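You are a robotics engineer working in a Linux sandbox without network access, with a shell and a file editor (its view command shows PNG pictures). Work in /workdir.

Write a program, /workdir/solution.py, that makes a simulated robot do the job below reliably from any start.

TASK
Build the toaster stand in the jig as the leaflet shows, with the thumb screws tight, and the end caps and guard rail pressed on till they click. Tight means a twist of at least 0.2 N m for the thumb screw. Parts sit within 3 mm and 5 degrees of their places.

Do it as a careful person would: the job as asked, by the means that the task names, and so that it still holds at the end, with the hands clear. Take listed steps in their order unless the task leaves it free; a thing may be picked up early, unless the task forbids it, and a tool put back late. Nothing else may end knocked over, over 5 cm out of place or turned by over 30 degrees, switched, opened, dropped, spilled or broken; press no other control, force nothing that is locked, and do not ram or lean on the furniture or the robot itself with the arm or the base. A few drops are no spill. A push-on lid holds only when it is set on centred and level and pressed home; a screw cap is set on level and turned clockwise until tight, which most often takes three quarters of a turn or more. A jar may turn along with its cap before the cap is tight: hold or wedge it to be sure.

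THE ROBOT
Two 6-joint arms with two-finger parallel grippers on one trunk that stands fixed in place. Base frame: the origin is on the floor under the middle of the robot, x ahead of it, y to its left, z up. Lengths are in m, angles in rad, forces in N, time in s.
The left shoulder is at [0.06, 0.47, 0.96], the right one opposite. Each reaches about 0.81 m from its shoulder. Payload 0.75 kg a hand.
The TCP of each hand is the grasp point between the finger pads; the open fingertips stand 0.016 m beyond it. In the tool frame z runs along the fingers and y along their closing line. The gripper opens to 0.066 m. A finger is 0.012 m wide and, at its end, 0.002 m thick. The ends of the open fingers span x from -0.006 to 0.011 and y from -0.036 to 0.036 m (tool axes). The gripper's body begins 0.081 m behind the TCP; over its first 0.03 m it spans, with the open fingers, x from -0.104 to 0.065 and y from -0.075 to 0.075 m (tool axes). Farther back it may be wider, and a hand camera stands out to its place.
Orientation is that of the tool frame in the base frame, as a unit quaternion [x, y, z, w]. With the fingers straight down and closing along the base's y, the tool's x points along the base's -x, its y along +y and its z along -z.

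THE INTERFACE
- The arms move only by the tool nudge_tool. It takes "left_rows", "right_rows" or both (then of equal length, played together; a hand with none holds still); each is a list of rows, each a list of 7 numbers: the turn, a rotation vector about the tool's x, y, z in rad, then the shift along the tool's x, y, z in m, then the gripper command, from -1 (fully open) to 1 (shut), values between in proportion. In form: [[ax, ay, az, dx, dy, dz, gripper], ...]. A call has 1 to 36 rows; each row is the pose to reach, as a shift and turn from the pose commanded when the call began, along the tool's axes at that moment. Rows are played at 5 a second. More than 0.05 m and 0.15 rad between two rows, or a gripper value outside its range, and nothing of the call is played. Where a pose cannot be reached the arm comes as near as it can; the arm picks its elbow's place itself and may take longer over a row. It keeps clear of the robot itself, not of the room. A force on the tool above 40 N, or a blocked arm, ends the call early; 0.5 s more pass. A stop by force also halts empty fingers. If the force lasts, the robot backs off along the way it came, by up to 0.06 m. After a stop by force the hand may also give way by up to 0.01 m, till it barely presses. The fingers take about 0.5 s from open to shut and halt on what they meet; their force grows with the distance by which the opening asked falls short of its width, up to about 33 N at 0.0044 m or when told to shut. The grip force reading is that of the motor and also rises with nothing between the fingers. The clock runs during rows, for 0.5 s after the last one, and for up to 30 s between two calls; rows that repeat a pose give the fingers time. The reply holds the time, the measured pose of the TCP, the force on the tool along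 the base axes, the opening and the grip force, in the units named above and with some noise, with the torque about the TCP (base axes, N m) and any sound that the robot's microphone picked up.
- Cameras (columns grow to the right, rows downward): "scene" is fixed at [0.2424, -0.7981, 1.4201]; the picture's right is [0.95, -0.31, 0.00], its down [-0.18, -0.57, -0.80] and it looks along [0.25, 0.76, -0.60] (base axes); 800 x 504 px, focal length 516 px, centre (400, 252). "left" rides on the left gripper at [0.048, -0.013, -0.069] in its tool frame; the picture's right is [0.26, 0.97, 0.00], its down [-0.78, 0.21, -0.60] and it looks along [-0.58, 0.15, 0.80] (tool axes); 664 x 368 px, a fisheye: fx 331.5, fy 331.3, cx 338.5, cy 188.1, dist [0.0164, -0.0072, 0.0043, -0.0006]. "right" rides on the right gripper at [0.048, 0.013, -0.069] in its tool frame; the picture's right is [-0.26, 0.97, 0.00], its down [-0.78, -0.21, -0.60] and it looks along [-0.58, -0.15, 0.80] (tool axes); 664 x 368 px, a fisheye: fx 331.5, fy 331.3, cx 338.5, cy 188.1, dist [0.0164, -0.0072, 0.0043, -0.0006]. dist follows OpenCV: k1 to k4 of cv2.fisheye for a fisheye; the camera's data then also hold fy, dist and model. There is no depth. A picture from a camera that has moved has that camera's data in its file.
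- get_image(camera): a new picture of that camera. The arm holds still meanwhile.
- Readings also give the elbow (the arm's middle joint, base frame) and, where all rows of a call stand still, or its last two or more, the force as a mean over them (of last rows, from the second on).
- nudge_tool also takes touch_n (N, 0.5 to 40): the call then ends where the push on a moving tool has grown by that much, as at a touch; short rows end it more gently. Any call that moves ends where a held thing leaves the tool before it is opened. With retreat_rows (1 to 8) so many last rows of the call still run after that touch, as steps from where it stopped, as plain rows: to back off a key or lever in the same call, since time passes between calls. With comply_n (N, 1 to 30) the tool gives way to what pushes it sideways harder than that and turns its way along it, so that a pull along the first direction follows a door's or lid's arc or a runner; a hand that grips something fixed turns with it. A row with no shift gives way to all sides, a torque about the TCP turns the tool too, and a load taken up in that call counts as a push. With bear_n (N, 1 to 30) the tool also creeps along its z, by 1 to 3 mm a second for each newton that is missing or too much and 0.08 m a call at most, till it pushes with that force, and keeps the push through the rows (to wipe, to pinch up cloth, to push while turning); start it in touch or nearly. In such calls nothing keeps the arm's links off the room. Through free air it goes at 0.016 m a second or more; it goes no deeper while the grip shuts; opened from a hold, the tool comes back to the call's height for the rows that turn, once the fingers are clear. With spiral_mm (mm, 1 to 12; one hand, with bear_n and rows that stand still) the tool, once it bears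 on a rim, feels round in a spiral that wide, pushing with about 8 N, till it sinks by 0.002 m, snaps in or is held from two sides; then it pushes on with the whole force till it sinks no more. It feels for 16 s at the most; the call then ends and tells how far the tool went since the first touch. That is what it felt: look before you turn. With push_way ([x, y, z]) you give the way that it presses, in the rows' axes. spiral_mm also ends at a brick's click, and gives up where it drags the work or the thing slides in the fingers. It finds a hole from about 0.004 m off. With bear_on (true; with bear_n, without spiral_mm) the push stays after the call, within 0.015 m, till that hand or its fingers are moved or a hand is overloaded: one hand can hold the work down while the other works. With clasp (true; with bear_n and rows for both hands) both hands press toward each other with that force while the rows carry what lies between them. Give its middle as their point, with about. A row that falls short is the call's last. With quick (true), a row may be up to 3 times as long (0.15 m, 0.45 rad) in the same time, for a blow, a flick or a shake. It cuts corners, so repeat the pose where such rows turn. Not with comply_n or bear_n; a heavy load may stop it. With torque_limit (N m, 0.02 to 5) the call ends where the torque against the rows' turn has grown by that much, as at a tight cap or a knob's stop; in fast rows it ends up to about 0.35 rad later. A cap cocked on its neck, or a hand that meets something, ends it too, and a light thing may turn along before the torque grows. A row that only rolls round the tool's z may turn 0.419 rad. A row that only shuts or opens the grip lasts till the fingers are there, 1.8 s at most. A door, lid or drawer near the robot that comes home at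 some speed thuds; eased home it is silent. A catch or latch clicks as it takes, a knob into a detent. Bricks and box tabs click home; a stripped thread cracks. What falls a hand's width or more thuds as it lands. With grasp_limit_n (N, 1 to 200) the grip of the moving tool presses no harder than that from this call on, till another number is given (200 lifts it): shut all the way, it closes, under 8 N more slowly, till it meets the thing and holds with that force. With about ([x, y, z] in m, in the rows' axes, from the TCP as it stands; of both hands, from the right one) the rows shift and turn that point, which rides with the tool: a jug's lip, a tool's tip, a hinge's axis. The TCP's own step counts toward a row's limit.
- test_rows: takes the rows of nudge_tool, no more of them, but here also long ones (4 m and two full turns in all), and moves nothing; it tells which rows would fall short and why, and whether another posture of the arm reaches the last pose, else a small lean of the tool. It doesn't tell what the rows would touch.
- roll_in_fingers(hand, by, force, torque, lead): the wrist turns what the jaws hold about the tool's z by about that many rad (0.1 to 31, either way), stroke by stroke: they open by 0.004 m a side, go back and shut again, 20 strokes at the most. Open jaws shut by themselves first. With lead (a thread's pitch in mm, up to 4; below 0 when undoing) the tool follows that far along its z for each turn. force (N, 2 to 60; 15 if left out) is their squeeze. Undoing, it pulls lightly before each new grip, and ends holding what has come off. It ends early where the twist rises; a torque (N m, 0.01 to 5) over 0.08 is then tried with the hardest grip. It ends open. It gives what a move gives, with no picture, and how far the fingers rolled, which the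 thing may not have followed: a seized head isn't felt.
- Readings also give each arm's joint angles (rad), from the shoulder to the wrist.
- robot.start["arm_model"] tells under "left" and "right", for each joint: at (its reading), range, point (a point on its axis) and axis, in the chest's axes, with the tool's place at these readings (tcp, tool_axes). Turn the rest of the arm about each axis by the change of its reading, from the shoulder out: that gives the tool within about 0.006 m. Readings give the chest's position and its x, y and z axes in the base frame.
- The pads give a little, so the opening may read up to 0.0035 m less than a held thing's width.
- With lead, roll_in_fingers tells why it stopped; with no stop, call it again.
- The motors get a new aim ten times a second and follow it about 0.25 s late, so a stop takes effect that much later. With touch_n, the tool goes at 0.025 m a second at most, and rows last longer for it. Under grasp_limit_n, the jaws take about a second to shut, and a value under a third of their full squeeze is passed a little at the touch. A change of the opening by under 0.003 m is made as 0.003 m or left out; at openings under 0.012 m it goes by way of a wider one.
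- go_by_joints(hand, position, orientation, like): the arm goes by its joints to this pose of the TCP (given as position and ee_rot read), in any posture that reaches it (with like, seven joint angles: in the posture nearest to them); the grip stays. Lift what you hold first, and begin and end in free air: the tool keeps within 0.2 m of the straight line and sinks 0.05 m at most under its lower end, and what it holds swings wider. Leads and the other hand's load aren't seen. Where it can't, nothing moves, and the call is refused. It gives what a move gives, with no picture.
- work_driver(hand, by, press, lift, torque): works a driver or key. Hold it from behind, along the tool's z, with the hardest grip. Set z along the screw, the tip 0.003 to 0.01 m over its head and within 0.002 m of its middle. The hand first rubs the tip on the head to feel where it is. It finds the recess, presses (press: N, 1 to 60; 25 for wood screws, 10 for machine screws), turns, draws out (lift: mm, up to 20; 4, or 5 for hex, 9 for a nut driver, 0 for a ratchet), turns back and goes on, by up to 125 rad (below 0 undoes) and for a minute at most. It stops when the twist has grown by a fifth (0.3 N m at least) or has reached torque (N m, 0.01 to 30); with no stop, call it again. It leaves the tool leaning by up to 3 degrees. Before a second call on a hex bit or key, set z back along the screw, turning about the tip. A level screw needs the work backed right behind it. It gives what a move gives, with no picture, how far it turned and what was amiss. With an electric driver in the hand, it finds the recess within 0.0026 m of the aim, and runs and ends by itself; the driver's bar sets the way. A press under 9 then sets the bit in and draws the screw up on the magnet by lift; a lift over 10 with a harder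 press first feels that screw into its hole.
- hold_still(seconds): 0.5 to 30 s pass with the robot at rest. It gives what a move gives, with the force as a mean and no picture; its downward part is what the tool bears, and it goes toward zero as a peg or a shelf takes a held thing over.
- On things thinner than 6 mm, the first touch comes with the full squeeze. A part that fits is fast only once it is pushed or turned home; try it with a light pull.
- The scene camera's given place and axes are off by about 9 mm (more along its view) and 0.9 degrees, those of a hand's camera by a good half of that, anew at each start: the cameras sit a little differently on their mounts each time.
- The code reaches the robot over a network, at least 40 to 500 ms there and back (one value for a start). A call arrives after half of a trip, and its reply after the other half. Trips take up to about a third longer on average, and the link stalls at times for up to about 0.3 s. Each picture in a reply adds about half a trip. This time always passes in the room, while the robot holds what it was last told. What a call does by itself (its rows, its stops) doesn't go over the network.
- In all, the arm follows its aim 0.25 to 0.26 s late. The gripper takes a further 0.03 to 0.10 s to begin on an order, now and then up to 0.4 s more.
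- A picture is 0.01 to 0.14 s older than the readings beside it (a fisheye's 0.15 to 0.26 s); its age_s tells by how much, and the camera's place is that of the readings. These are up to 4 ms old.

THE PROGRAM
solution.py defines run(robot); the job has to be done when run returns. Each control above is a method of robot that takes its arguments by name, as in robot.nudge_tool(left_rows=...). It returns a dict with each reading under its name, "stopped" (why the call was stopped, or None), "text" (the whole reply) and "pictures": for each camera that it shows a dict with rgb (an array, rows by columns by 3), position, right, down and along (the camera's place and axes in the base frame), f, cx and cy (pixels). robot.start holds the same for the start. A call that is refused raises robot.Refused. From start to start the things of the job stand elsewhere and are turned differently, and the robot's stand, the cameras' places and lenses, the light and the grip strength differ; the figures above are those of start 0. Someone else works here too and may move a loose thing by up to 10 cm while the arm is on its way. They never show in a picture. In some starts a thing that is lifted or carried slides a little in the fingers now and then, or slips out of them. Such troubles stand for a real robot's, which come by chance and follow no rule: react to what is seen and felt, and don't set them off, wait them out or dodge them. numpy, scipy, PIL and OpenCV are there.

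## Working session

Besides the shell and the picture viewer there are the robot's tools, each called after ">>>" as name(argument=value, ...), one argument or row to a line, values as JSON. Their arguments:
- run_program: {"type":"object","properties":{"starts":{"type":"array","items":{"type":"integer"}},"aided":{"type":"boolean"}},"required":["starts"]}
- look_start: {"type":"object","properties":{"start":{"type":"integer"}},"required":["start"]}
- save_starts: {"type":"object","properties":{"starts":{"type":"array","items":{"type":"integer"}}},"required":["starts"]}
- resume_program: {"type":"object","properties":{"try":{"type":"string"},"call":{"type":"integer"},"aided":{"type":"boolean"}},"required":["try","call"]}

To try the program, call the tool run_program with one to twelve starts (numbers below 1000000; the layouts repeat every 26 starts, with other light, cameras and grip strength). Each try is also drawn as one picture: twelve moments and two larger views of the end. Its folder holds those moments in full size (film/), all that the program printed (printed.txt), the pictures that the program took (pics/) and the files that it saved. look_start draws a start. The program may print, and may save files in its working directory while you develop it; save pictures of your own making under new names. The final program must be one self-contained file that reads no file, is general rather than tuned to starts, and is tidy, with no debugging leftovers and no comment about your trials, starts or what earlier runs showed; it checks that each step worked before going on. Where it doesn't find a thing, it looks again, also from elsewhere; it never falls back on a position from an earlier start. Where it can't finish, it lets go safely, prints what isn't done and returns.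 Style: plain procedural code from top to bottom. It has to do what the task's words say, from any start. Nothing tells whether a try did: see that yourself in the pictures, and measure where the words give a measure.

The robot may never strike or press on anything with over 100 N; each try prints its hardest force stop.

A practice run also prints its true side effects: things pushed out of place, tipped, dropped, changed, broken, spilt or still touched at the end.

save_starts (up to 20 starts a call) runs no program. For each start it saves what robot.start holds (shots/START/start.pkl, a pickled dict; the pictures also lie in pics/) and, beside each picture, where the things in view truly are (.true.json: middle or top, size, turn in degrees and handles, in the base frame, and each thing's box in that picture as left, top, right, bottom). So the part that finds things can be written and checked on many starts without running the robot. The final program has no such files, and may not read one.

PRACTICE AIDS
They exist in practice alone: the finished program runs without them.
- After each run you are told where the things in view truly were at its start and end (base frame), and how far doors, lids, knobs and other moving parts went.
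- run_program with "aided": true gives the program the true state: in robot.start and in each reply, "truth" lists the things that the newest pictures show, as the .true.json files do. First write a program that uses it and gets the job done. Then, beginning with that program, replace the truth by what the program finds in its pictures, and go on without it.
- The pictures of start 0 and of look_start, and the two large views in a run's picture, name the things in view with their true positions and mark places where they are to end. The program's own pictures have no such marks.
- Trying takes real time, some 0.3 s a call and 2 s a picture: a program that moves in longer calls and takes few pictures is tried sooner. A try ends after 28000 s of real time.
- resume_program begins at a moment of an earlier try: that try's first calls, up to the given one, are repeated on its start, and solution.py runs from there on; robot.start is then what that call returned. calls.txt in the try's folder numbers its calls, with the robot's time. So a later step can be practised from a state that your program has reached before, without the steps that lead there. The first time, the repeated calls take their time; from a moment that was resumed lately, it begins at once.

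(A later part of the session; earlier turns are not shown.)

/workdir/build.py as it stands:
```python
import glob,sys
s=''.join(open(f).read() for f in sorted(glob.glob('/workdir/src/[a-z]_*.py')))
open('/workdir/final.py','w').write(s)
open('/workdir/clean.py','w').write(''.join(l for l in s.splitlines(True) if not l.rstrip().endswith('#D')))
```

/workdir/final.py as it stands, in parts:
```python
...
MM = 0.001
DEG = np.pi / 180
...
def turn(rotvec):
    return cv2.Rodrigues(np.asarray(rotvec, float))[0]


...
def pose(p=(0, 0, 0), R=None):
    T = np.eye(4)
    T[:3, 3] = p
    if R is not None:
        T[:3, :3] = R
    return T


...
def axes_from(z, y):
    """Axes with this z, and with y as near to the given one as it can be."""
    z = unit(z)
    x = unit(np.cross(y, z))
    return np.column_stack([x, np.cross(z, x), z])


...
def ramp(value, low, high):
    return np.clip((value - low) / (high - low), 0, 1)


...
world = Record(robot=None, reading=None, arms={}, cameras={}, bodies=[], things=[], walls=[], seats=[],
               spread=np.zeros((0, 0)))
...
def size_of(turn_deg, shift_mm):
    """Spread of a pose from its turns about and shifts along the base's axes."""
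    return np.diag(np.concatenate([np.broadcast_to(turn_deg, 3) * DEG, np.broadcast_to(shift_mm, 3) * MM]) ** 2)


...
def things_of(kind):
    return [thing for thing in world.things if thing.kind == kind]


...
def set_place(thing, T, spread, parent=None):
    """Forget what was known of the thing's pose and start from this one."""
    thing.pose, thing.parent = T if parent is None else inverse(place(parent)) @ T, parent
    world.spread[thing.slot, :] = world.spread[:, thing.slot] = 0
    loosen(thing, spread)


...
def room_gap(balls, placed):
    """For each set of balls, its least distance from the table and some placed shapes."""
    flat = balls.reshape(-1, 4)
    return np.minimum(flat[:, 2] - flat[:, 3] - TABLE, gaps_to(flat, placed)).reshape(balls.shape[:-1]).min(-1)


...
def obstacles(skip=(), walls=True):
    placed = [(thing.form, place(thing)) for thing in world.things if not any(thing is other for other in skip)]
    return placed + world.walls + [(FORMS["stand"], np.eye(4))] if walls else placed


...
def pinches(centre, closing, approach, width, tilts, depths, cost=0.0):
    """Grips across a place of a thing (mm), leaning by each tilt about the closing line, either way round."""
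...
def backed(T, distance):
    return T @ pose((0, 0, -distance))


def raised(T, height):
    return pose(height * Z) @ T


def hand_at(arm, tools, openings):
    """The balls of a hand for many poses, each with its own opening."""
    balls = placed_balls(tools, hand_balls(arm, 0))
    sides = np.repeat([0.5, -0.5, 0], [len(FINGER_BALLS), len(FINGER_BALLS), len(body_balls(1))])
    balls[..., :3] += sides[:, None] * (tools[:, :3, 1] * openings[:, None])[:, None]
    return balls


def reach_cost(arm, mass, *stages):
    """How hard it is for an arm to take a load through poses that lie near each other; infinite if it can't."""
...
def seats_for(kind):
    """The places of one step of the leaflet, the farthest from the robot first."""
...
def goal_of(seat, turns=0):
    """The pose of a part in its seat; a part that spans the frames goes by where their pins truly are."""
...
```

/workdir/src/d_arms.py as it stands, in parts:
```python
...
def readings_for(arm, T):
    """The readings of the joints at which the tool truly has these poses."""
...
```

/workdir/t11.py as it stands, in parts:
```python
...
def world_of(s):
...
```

View /workdir/v/c.png

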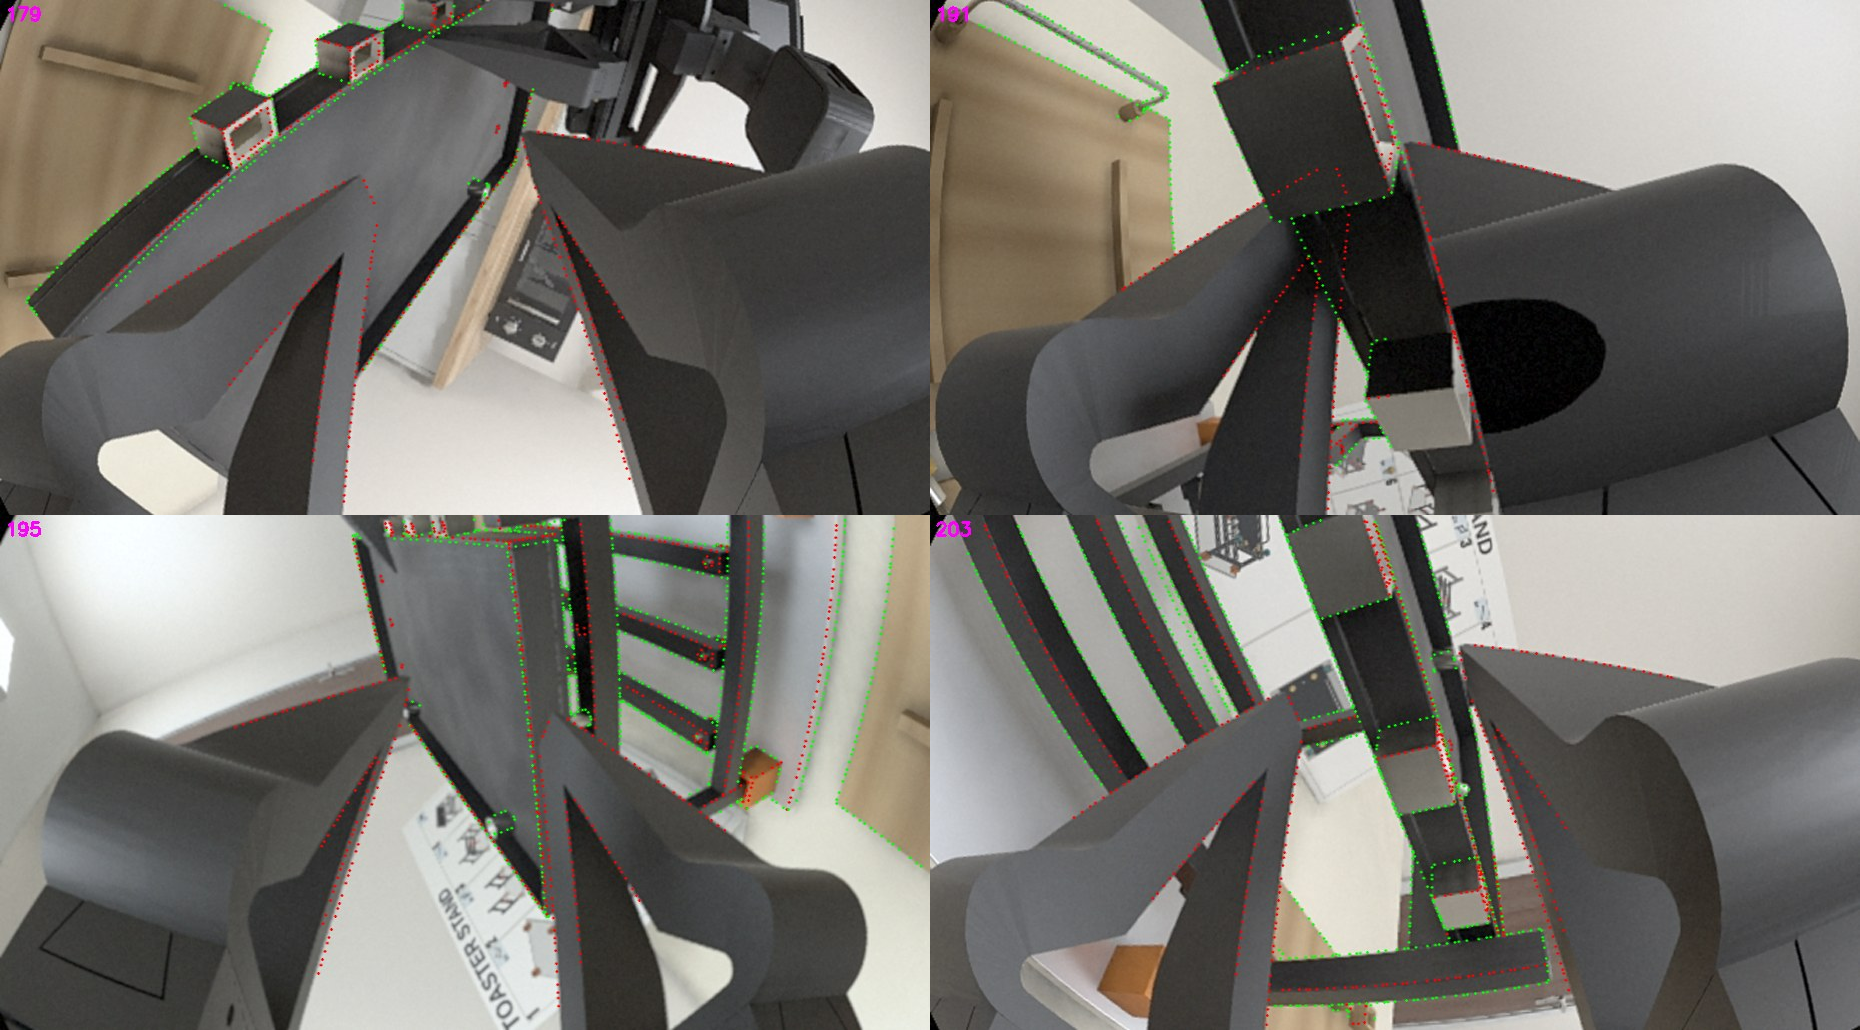

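```bash
cd /workdir; cat > src/m_fasten.py <<'E'


# ---------------------------------------------------------------- screws

KNOB, KNOB_MARGIN, STROKE_STEP = 0.0252, 0.006, 10 * DEG


def screw_frame(seat):
    """The seat of a screw, with the base's axes as far as the shelf is level."""
    T = goal_of(seat)
    return pose(T[:3, 3], axes_from(T[:3, 2], Y))


def stroke_poses(seat, grip, angles, height):
    return np.array([screw_frame(seat) @ pose(height * Z, turn(angle * Z)) @ grip for angle in angles])


def stroke_plan(arm, seat, screw):
    """The grip on a knob and the angles, clockwise, of the longest easy stroke about the screw; with its merit."""
    angles, best = -np.arange(72) * STROKE_STEP, (0, None, None)
    for grip, width, _ in pinches((0, 0, 21), X, -Z, KNOB / MM, range(0, 90, 10), [7]):
        tools = stroke_poses(seat, grip, angles, 0)
        gaps = room_gap(hand_at(arm, tools, np.full(len(tools), width + 2 * KNOB_MARGIN)), obstacles([screw]))
        costs = reach_cost(arm, 0, tools, raised(tools, 0.012), backed(tools, 0.02)) + 2 * ramp(gaps, 7 * MM, 0) + 9 * (gaps < 2 * MM)
        swings = np.abs(np.diff(readings_for(arm, tools), axis=0)).max(1)
        for first in range(36):
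            for last in range(first + 1, first + 28):
                if max(costs[first], costs[last]) > 2.5 or swings[last - 1] > 0.5:
                    break
                merit = (last - first) / (1 + 0.5 * costs[first:last + 1].max()) / (8 + 2.5 * np.maximum(swings[first:last], 0.2).sum())
                if merit > best[0]:
                    best = (merit, grip, angles[first:last + 1])
    return best
E
git mv 2>/dev/null; mv src/m_job.py src/z_job.py; python build.py; cat > t20.py <<'E'
exec(open('/workdir/t11.py').read().split("if __name__")[0])
for s in [0,1,2,3,6,8,10,12,13,14,16,17,19]:
    world_of(s)
    for kind in ('frame','brace','shelf','screw'):
        seats=seats_for(kind);world.seats+=seats
        for e,th in zip(seats,things_of(kind)): e.thing=th;th.done=True;set_place(th,goal_of(e),size_of(1,1))
    line='';t=time.time()
    for e in seats:
        r=[(stroke_plan(a,e,e.thing),a) for a in world.arms.values()];(m,g,an),a=max(r,key=lambda x:x[0][0])
        line+=' | %s t%.0f %.0f° m%.2f'%(a.name[0],np.arccos(-g[2,2])/DEG,np.ptp(an)/DEG,m) if m else ' | XXX'
    print(s,(things_of('jig')[0].pose[:2,3]*1000).astype(int),line,'%.1fs'%(time.time()-t))
E
python t20.py
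```

```text
0 [603 -40]  | r t40 90° m0.37 | l t50 40° m0.21 | r t30 160° m0.59 | l t40 120° m0.47 1.0s
1 [553 -40]  | r t30 120° m0.48 | l t40 90° m0.38 | r t10 240° m0.78 | l t20 130° m0.56 1.1s
2 [603 -90]  | r t40 110° m0.45 | l t50 30° m0.16 | r t10 190° m0.70 | l t40 90° m0.37 1.1s
3 [ 573 -189]  | r t30 150° m0.57 | r t50 40° m0.24 | r t0 270° m0.83 | r t40 80° m0.43 1.1s
6 [ 553 -190]  | r t10 190° m0.69 | r t50 50° m0.30 | r t10 270° m0.84 | r t30 90° m0.46 1.1s
8 [ 603 -140]  | r t40 120° m0.47 | l t60 20° m0.10 | r t10 260° m0.81 | r t40 50° m0.27 1.2s
10 [ 553 -240]  | r t10 220° m0.75 | r t40 70° m0.36 | r t10 270° m0.84 | r t30 140° m0.54 1.1s
12 [ 653 -190]  | r t40 90° m0.40 | XXX | r t20 170° m0.65 | r t40 40° m0.23 1.0s
13 [553 -90]  | r t20 130° m0.56 | l t40 60° m0.26 | r t0 270° m0.82 | l t40 130° m0.49 1.1s
14 [ 553 -140]  | r t20 160° m0.63 | r t50 40° m0.24 | r t0 270° m0.83 | r t40 70° m0.39 1.1s
16 [ 603 -240]  | r t30 140° m0.55 | r t50 40° m0.26 | r t0 270° m0.83 | r t40 110° m0.43 1.1s
17 [ 603 -190]  | r t30 130° m0.53 | r t50 30° m0.18 | r t10 270° m0.82 | r t40 80° m0.39 1.0s
19 [ 653 -140]  | r t40 80° m0.37 | XXX | r t20 140° m0.59 | r t50 10° m0.06 1.1s
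```

```bash
cd /workdir && ls && wc -l src/*.py && cat solution.py
```

```text
__pycache__
ba0.py
ba1.pkl
ba1.py
ba2.py
build.py
clean.py
dev.py
devx.py
fake.py
final.py
fing.pkl
fing.py
fing2.py
geom.py
kin1.py
kin2.py
lg.py
pics
runs
sheet.py
shots
solution.py
src
start0
t1.py
t10.py
t11.py
t12.py
t13.py
t14.py
t15.py
t16.py
t17.py
t18.py
t19.py
t2.py
t20.py
t3.py
t4.py
t5.py
t6.py
t7.py
t8.py
t9.py
tr.py
v
   246 src/a_base.py
   130 src/b_forms.py
   253 src/c_vision.py
   125 src/d_arms.py
   253 src/e_world.py
   218 src/f_plan.py
   142 src/g_move.py
    80 src/h_look.py
   258 src/i_find.py
   239 src/j_grasp.py
    62 src/k_seats.py
   315 src/l_hands.py
    33 src/m_fasten.py
    88 src/z_job.py
  2442 total
exec(open('/workdir/final.py').read());exec(open('/workdir/devx.py').read())
def run(robot):
    watchdog(900);robot=Rec(robot);resume(robot,*{10:('014_start10',166),9:('014_start9',231)}[which_start()])
    build('shelf');mark_point('end')
```

```bash
cd /workdir && cat src/a_base.py src/b_forms.py
```

```text
import itertools
import os

os.environ.setdefault("OPENBLAS_NUM_THREADS", "1")

from types import SimpleNamespace as Record

import cv2
import numpy as np
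from scipy.spatial.distance import cdist
from scipy.spatial.transform import Rotation

cv2.setNumThreads(1)

MM = 0.001
DEG = np.pi / 180
HANDS = ("left", "right")
X, Y, Z = np.eye(3)
RANDOM = np.random.default_rng(0)
def trace(*a): pass  #D
def mark_point(*a): pass  #D


# ---------------------------------------------------------------- poses

def unit(v):
    v = np.asarray(v, float)
    return v / np.maximum(np.linalg.norm(v, axis=-1, keepdims=True), 1e-12)


def norm(v):
    return float(np.linalg.norm(v))


def skew(v):
    return np.array([[0, -v[2], v[1]], [v[2], 0, -v[0]], [-v[1], v[0], 0.0]])


def turn(rotvec):
    return cv2.Rodrigues(np.asarray(rotvec, float))[0]


def rotvec_of(R):
    return Rotation.from_matrix(R).as_rotvec()


def pose(p=(0, 0, 0), R=None):
    T = np.eye(4)
    T[:3, 3] = p
    if R is not None:
        T[:3, :3] = R
    return T


def inverse(T):
    return np.linalg.inv(T)


def carry(T, points):
    return np.asarray(points, float) @ T[:3, :3].T + T[:3, 3]


def shifted(T, shift):
    return pose(T[:3, 3] + shift, T[:3, :3])


def turned(T, rotvec, about=None):
    """T turned in the base frame about a point, by default its own origin."""
    about = T[:3, 3] if about is None else np.asarray(about)
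    R = turn(rotvec)
    return pose(about + R @ (T[:3, 3] - about), R @ T[:3, :3])


def moved(T, step):
    """T after a step: a turn about its origin and a shift, in the base frame."""
    return pose(T[:3, 3] + step[3:], turn(step[:3]) @ T[:3, :3])


def step_between(A, B):
    return np.concatenate([rotvec_of(B[:3, :3] @ A[:3, :3].T), B[:3, 3] - A[:3, 3]])


def step_at(source, target):
    """Matrix that restates a small step about one point as a step about another."""
    M = np.eye(6)
    M[3:, :3] = -skew(np.asarray(target) - source)
    return M


def both(R):
    M = np.zeros((6, 6))
    M[:3, :3] = M[3:, 3:] = R
    return M


def yaw_of(T):
    return float(np.arctan2(T[1, 0], T[0, 0]))


def axes_from(z, y):
    """Axes with this z, and with y as near to the given one as it can be."""
    z = unit(z)
    x = unit(np.cross(y, z))
    return np.column_stack([x, np.cross(z, x), z])


def any_axes(z):
    return axes_from(z, Y if abs(unit(z)[1]) < 0.9 else X)


# ---------------------------------------------------------------- shapes (sizes in mm)

def loft(bottom, top, tone):
    """Convex piece between two outlines with the same number of corners."""
    n = len(bottom)
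    corners = np.vstack([bottom, top]).astype(float) * MM
    faces = [list(range(n)), list(range(n, 2 * n))]
    faces += [[i, (i + 1) % n, n + (i + 1) % n, n + i] for i in range(n)]
    middle = corners.mean(0)
    planes = []
    for face in faces:
        c = corners[face] - corners[face].mean(0)
        normal = unit(np.cross(c, np.roll(c, -1, 0)).sum(0))
        normal *= np.sign(normal @ (corners[face].mean(0) - middle))
        planes.append([*normal, (corners[face] @ normal).mean()])
    planes = np.array(planes)
    edges = []
    for i in range(n):
        j = (i + 1) % n
        edges += [(i, j, 0, 2 + i), (n + i, n + j, 1, 2 + i), (i, n + i, 2 + (i - 1) % n, 2 + i)]
    lines = [(corners[a], corners[b], planes[f, :3], planes[g, :3]) for a, b, f, g in edges]
    return Record(corners=corners, planes=planes, lines=lines, tone=tone, rounding=0.0, smooth=False)


def oblong(x, y, half_x, half_y, z):
    return [(x + a * half_x, y + b * half_y, z) for a, b in ((-1, -1), (1, -1), (1, 1), (-1, 1))]


def box(x, y, half_x, half_y, low, high, tone):
    return loft(oblong(x, y, half_x, half_y, low), oblong(x, y, half_x, half_y, high), tone)


def circle(centre, radius, axis=Z, n=20):
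    a = np.arange(n) * 2 * np.pi / n
    return np.asarray(centre) + radius * np.column_stack([np.cos(a), np.sin(a), 0 * a]) @ any_axes(axis).T


def rod(a, b, radius, tone, end_radius=None, n=20):
    axis = np.subtract(b, a)
    piece = loft(circle(a, radius, axis, n), circle(b, end_radius or radius, axis, n), tone)
    piece.rounding, piece.smooth = radius * MM if norm(axis[:2]) == 0 else 0.0, tone != "brass"
    return piece


def mark(outline, normal=Z, closed=True):
    """Outline drawn on a face, such as the rim of a hole."""
    c = np.asarray(outline, float) * MM
    lines = [(a, b, normal, normal) for a, b in zip(c, np.roll(c, -1, 0) if closed else c[1:])]
    return Record(corners=c, planes=None, lines=lines, tone="mark", smooth=False)


TONES = ("mark", "dark", "orange", "teal", "brass", "white", "steel", "wood", "plain")
TONE_WEIGHTS = np.array([0, 0.7, 4, 2, 1, 0.5, 0, 0.7, 0])


def scattered(points, count):
    """Some of the points, as far from each other as can be."""
    chosen, gaps = [], np.linalg.norm(points - points.mean(0), axis=1)
    for _ in range(count):
        chosen.append(points[gaps.argmax()])
        gaps = np.minimum(gaps if len(chosen) > 1 else 9, np.linalg.norm(points - chosen[-1], axis=1))
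    return np.array(chosen, np.float32)


def shape(pieces, pitch=1.0):
    """Points along the edges of the pieces, and the planes that bound them."""
    solids = [p for p in pieces if p.planes is not None]
    rows = []
    for piece in pieces:
        own = []
        for a, b, left, right in piece.lines if piece.tone != "plain" else []:
            n = max(1, int(norm(b - a) / (pitch * MM) + 0.4))
            at = a + (np.arange(n)[:, None] + 0.5) / n * (b - a)
            rest = [*unit(b - a), *left, *right, norm(b - a) / n, TONES.index(piece.tone),
                    piece.smooth or 0.8 < left @ right < 0.999]
            own.append(np.hstack([at, np.tile(rest, (n, 1))]))
        if own:
            own = np.vstack(own)
            for other in solids:
                if other is not piece and piece.planes is not None:
                    inside = (own[:, :3] @ other.planes[:, :3].T < other.planes[:, 3] - 0.02 * MM).all(1)
                    own = own[~inside]
            rows.append(own)
    rows = np.vstack(rows) if rows else np.zeros((0, 15))
    planes = np.zeros((len(solids), 12, 4))
    for i, piece in enumerate(solids):
        sides = len(piece.planes) - 2
        kept = [0, 1] + [2 + k * sides // 10 for k in range(10)]
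        planes[i] = piece.planes[kept]
    middles = np.array([p.corners.mean(0) for p in solids])
    radii = np.array([np.linalg.norm(p.corners - m, axis=1).max() for p, m in zip(solids, middles)])
    corners = np.vstack([p.corners for p in pieces])
    boxes = np.array([[*(p.corners.min(0) + p.corners.max(0)) / 2, *np.ptp(p.corners, axis=0) / 2, p.rounding] for p in solids])
    centre = np.average(boxes[:, :3], 0, boxes[:, 3:6].prod(1)) if solids else None
    return Record(points=rows[:, :3], tangents=rows[:, 3:6], left=rows[:, 6:9], right=rows[:, 9:12],
                  pitch=rows[:, 12], tone=rows[:, 13].astype(int), smooth=rows[:, 14] > 0,
                  rank=(np.arange(len(rows)) * 0.618034) % 1, planes=planes, middles=middles, radii=radii, centre=centre,
                  corners=corners, boxes=boxes.astype(np.float32), low=corners.min(0), high=corners.max(0),
                  balls=np.pad(scattered(rows[:, :3], 100), ((0, 0), (0, 1))) if len(rows) else None)


def placed_planes(form, T):
    normals = form.planes[..., :3] @ T[:3, :3].T
    return np.concatenate([normals, form.planes[..., 3:] + (normals @ T[:3, 3])[..., None]], -1)


def gather(placed):
    """The convex pieces of several placed shapes in one record."""
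    if not placed:
        return Record(planes=np.zeros((0, 12, 4)), middles=np.zeros((0, 3)), radii=np.zeros(0))
    return Record(planes=np.concatenate([placed_planes(f, T) for f, T in placed]),
                  middles=np.vstack([carry(T, f.middles) for f, T in placed]),
                  radii=np.concatenate([f.radii for f, _ in placed]))


def crossings(eye, rays, length, pieces, margin):
    """How far each ray goes before it enters a piece, grown by the margin; its length if it enters none."""
    to = pieces.middles - eye
    along = rays @ to.T
    reach = pieces.radii + max(margin, 0) * 3
    near = ((to ** 2).sum(1) - along ** 2 < reach ** 2) & (along - reach < length[:, None]) & (along > -reach)
    i, k = np.nonzero(near)
    room = (pieces.planes[..., 3] + margin - pieces.planes[..., :3] @ eye)[k]
    rate = np.einsum("nfc,nc->nf", pieces.planes[k, :, :3], rays[i])
    at = room / np.where(np.abs(rate) < 1e-9, 1e-9, rate)
    enter = np.where(rate <= -1e-9, at, 0).max(1)
    leave = np.where(rate > -1e-9, at, 9).min(1)
    out = length.copy()
    np.minimum.at(out, i[enter < leave], enter[enter < leave])
    return out


def hidden(eye, points, pieces, margin):
    """Which points lie behind a piece, grown by the margin, as seen from the eye."""
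    length = np.linalg.norm(points - eye, axis=1)
    return crossings(eye, unit(points - eye), length, pieces, margin) < length - 0.5 * MM - 2 * max(margin, 0)


# ---------------------------------------------------------------- the things (sizes in mm, z up)

TABLE = 0.74
SIDES = (-1, 1)
POST_X, FRAME_Y = 102.5, 140
BRACE_X = (60, 0, -60)
SCREW_X = 45
BUSH_X, BUSH_Y = 77, 100
POCKET_X, POCKET_PITCH = -98.3, 50


def wire(path, radius, tone="steel"):
    return [rod(a, b, radius, tone) for a, b in zip(path, path[1:])]


def jig_pieces():
    pieces = [box(0, 0, 125, 170, 0, 12, "steel")]
    for x in SIDES:
        for y in SIDES:
            pieces += [box(x * POST_X, y * FRAME_Y, 14, 14, 12, 48, "orange"),
                       mark(oblong(x * POST_X, y * FRAME_Y, 10.2, 10.2, 48))]
    return pieces


def frame_pieces():
    """The posts stand on z = 0 and the tabs point along y."""
    pieces = [box(x * POST_X, 0, 7.5, 7.5, 0, 205, "dark") for x in SIDES]
    pieces += [box(0, 0, 96, 7.47, low, low + 15, "dark") for low in (46, 155)]
    for x in BRACE_X:
        pieces += [box(x, 16.7, 8, 9.3, 46, 49, "dark"), rod((x, 20, 49), (x, 20, 62), 3, "steel"),
                   rod((x, 20, 62), (x, 20, 67), 3, "steel", 1)]
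    pieces += [rod((0, 0, 170), (0, 0, 177), 4, "steel"), rod((0, 0, 177), (0, 0, 182), 4, "steel", 1.3)]
    return pieces + [mark(circle((x * SCREW_X, 0, 170), 3.3)) for x in SIDES]


def brace_pieces():
    return [box(0, 0, 129, 7.5, -7.5, 7.5, "dark")] + [mark(circle((x * 120, 0, 7.5), 3.5)) for x in SIDES]


def shelf_pieces():
    """The pockets are on the side of -x."""
    pieces = [box(0, 0, 91.9, 167.9, 0.1, 4, "dark")]
    for side in SIDES:
        pieces += [box(side * 91, 0, 1, 168, 0, 18, "dark"), box(0, side * 167, 91.97, 1, 0, 18, "dark"),
                   rod((BUSH_X, side * BUSH_Y, 4), (BUSH_X, side * BUSH_Y, 17), 5.7, "steel")]
        pieces += [mark(circle((x * SCREW_X, side * FRAME_Y, 4), 3.8 if x else 4.4)) for x in (-1, 0, 1)]
    for k in range(-2, 3):
        pieces += [box(POCKET_X, k * POCKET_PITCH, 6.3, 8.5, 4, 18, "steel"),
                   mark(oblong(POCKET_X, k * POCKET_PITCH, 4.4, 6.6, 18))]
    return pieces


def screw_pieces():
    """The collar's underside is at z = 0."""
    return [rod((0, 0, 15), (0, 0, 27), 12.6, "brass"), rod((0, 0, 0), (0, 0, 15), 7, "steel"),
            rod((0, 0, -12), (0, 0, 0), 3, "steel")]


def rail_pieces():
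    bend = [(88 + 12 * np.cos(a), 0, 49 + 12 * np.sin(a)) for a in np.linspace(0, np.pi / 2, 4)]
    half = [(100, 0, 0)] + bend
    return wire(half + [(-x, y, z) for x, y, z in half[::-1]], 3)


def hook_pieces():
    """The tab hangs from the origin; the wire is on the side of -x."""
    bend = [(-21 + 10 * np.cos(a), 0, -32 - 10 * np.sin(a)) for a in np.linspace(0, np.pi, 7)]
    return [box(-5, 0, 9.6, 6.9, 0, 13, "white"), box(0, 0, 2.7, 5.1, -16.5, 0, "white"),
            *wire([(-11, 0, 0), *bend, (-31, 0, -24)], 1.5)]


def frame_tray_pieces():
    pieces = [box(0, 30.5, 150, 134.5, 0, 8.3, "wood")]
    for x in SIDES:
        pieces += [box(x * POST_X, y, 14, 14, 8.3, 28, "wood") for y in (-9, -74)]
        pieces.append(box(x * 80, 98, 4, 55, 8.3, 16.5, "wood"))
    return pieces


def shelf_tray_pieces():
    bushes = [rod((x * BUSH_Y, 143, 8.3), (x * BUSH_Y, 143, 29), 8, "wood") for x in SIDES]
    return [box(0, 28, 175, 135, 0, 8.3, "wood")] + bushes


def small_tray_pieces():
    pieces = [box(32, 0, 55, 175, 0, 8.3, "wood"), box(81.5, 0, 4, 125, 8.3, 58.5, "wood")]
    pieces += [box(71.2, k * POCKET_PITCH, 6.3, 8.5, 44.5, 58.5, "wood") for k in range(-2, 3)]
    return pieces + [rod((0, 153 - 46.3 * k, 8.3), (0, 153 - 46.3 * k, 22.7), 10, "wood") for k in range(4)]


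def finger_pieces(side):
    """One finger in the tool's axes, with its tip at y = 0."""
    sections = [(16, -0.3, 9.4, 0, 2.1), (-37, -18.6, 19.8, 5.3, 24), (-41, -20, 26, 5.7, 26),
                (-50, -23, 29.5, 6, 28), (-81, -25, 24, 6, 34)]
    rings = [oblong((a + b) / 2, side * (c + d) / 2, (b - a) / 2, (d - c) / 2, z) for z, a, b, c, d in sections]
    return [loft(a, b, "plain") for a, b in zip(rings, rings[1:])]


def finger_lines(side):
    """The edges of a finger that its own camera sees."""
    lines = [((9.7, 3, 13.4), (18.2, 20.6, -28)), ((8, 0.1, 16), (1.2, 0, 16)), ((-0.9, 0.2, 14.2), (-19.3, 5.1, -39)),
             ((4.1, 2.2, -5.6), (10.6, 5.4, -38.2)), ((1.8, 2.2, -5.9), (-8.9, 5.1, -36.3))]
    return [mark(np.multiply(line, (1, side, 1)), unit(X - Z), closed=False) for line in lines]


def hand_pieces():
    return [box(0, 0, 30, 75, -108, -81, "plain"), box(0, 0, 28, 32, -215, -108, "plain"),
            box(-80, 0, 24, 22, -132, -86, "plain"), box(-45, 0, 20, 22, -135, -105, "plain")]


FORMS = {
    "jig": shape(jig_pieces(), 1.5),
    "frame": shape(frame_pieces(), 1.5),
    "brace": shape(brace_pieces(), 1.5),
    "shelf": shape(shelf_pieces(), 1.5),
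    "screw": shape(screw_pieces(), 0.8),
    "cap": shape([box(0, 0, 10.9, 10.9, 0, 18, "teal"), mark(oblong(0, 0, 8, 8, 0), -Z)], 0.8),
    "rail": shape(rail_pieces(), 1.5),
    "hook": shape(hook_pieces(), 0.8),
    "frame tray": shape(frame_tray_pieces(), 2),
    "shelf tray": shape(shelf_tray_pieces(), 2),
    "small tray": shape(small_tray_pieces(), 2),
    "stand": shape([box(0, 0, 180, 600, 0, 840, "plain")] + [box(60, y * 470, 75, 75, 840, 1000, "plain") for y in SIDES]),
    "hand": shape(hand_pieces()),
    "link": shape([box(0, 0, 32, 32, -10, 300, "plain")]),
}
FINGER_HULLS = {side: shape(finger_pieces(side)) for side in SIDES}
FINGER_LINES = {side: shape(finger_lines(side), 0.5) for side in SIDES}
```

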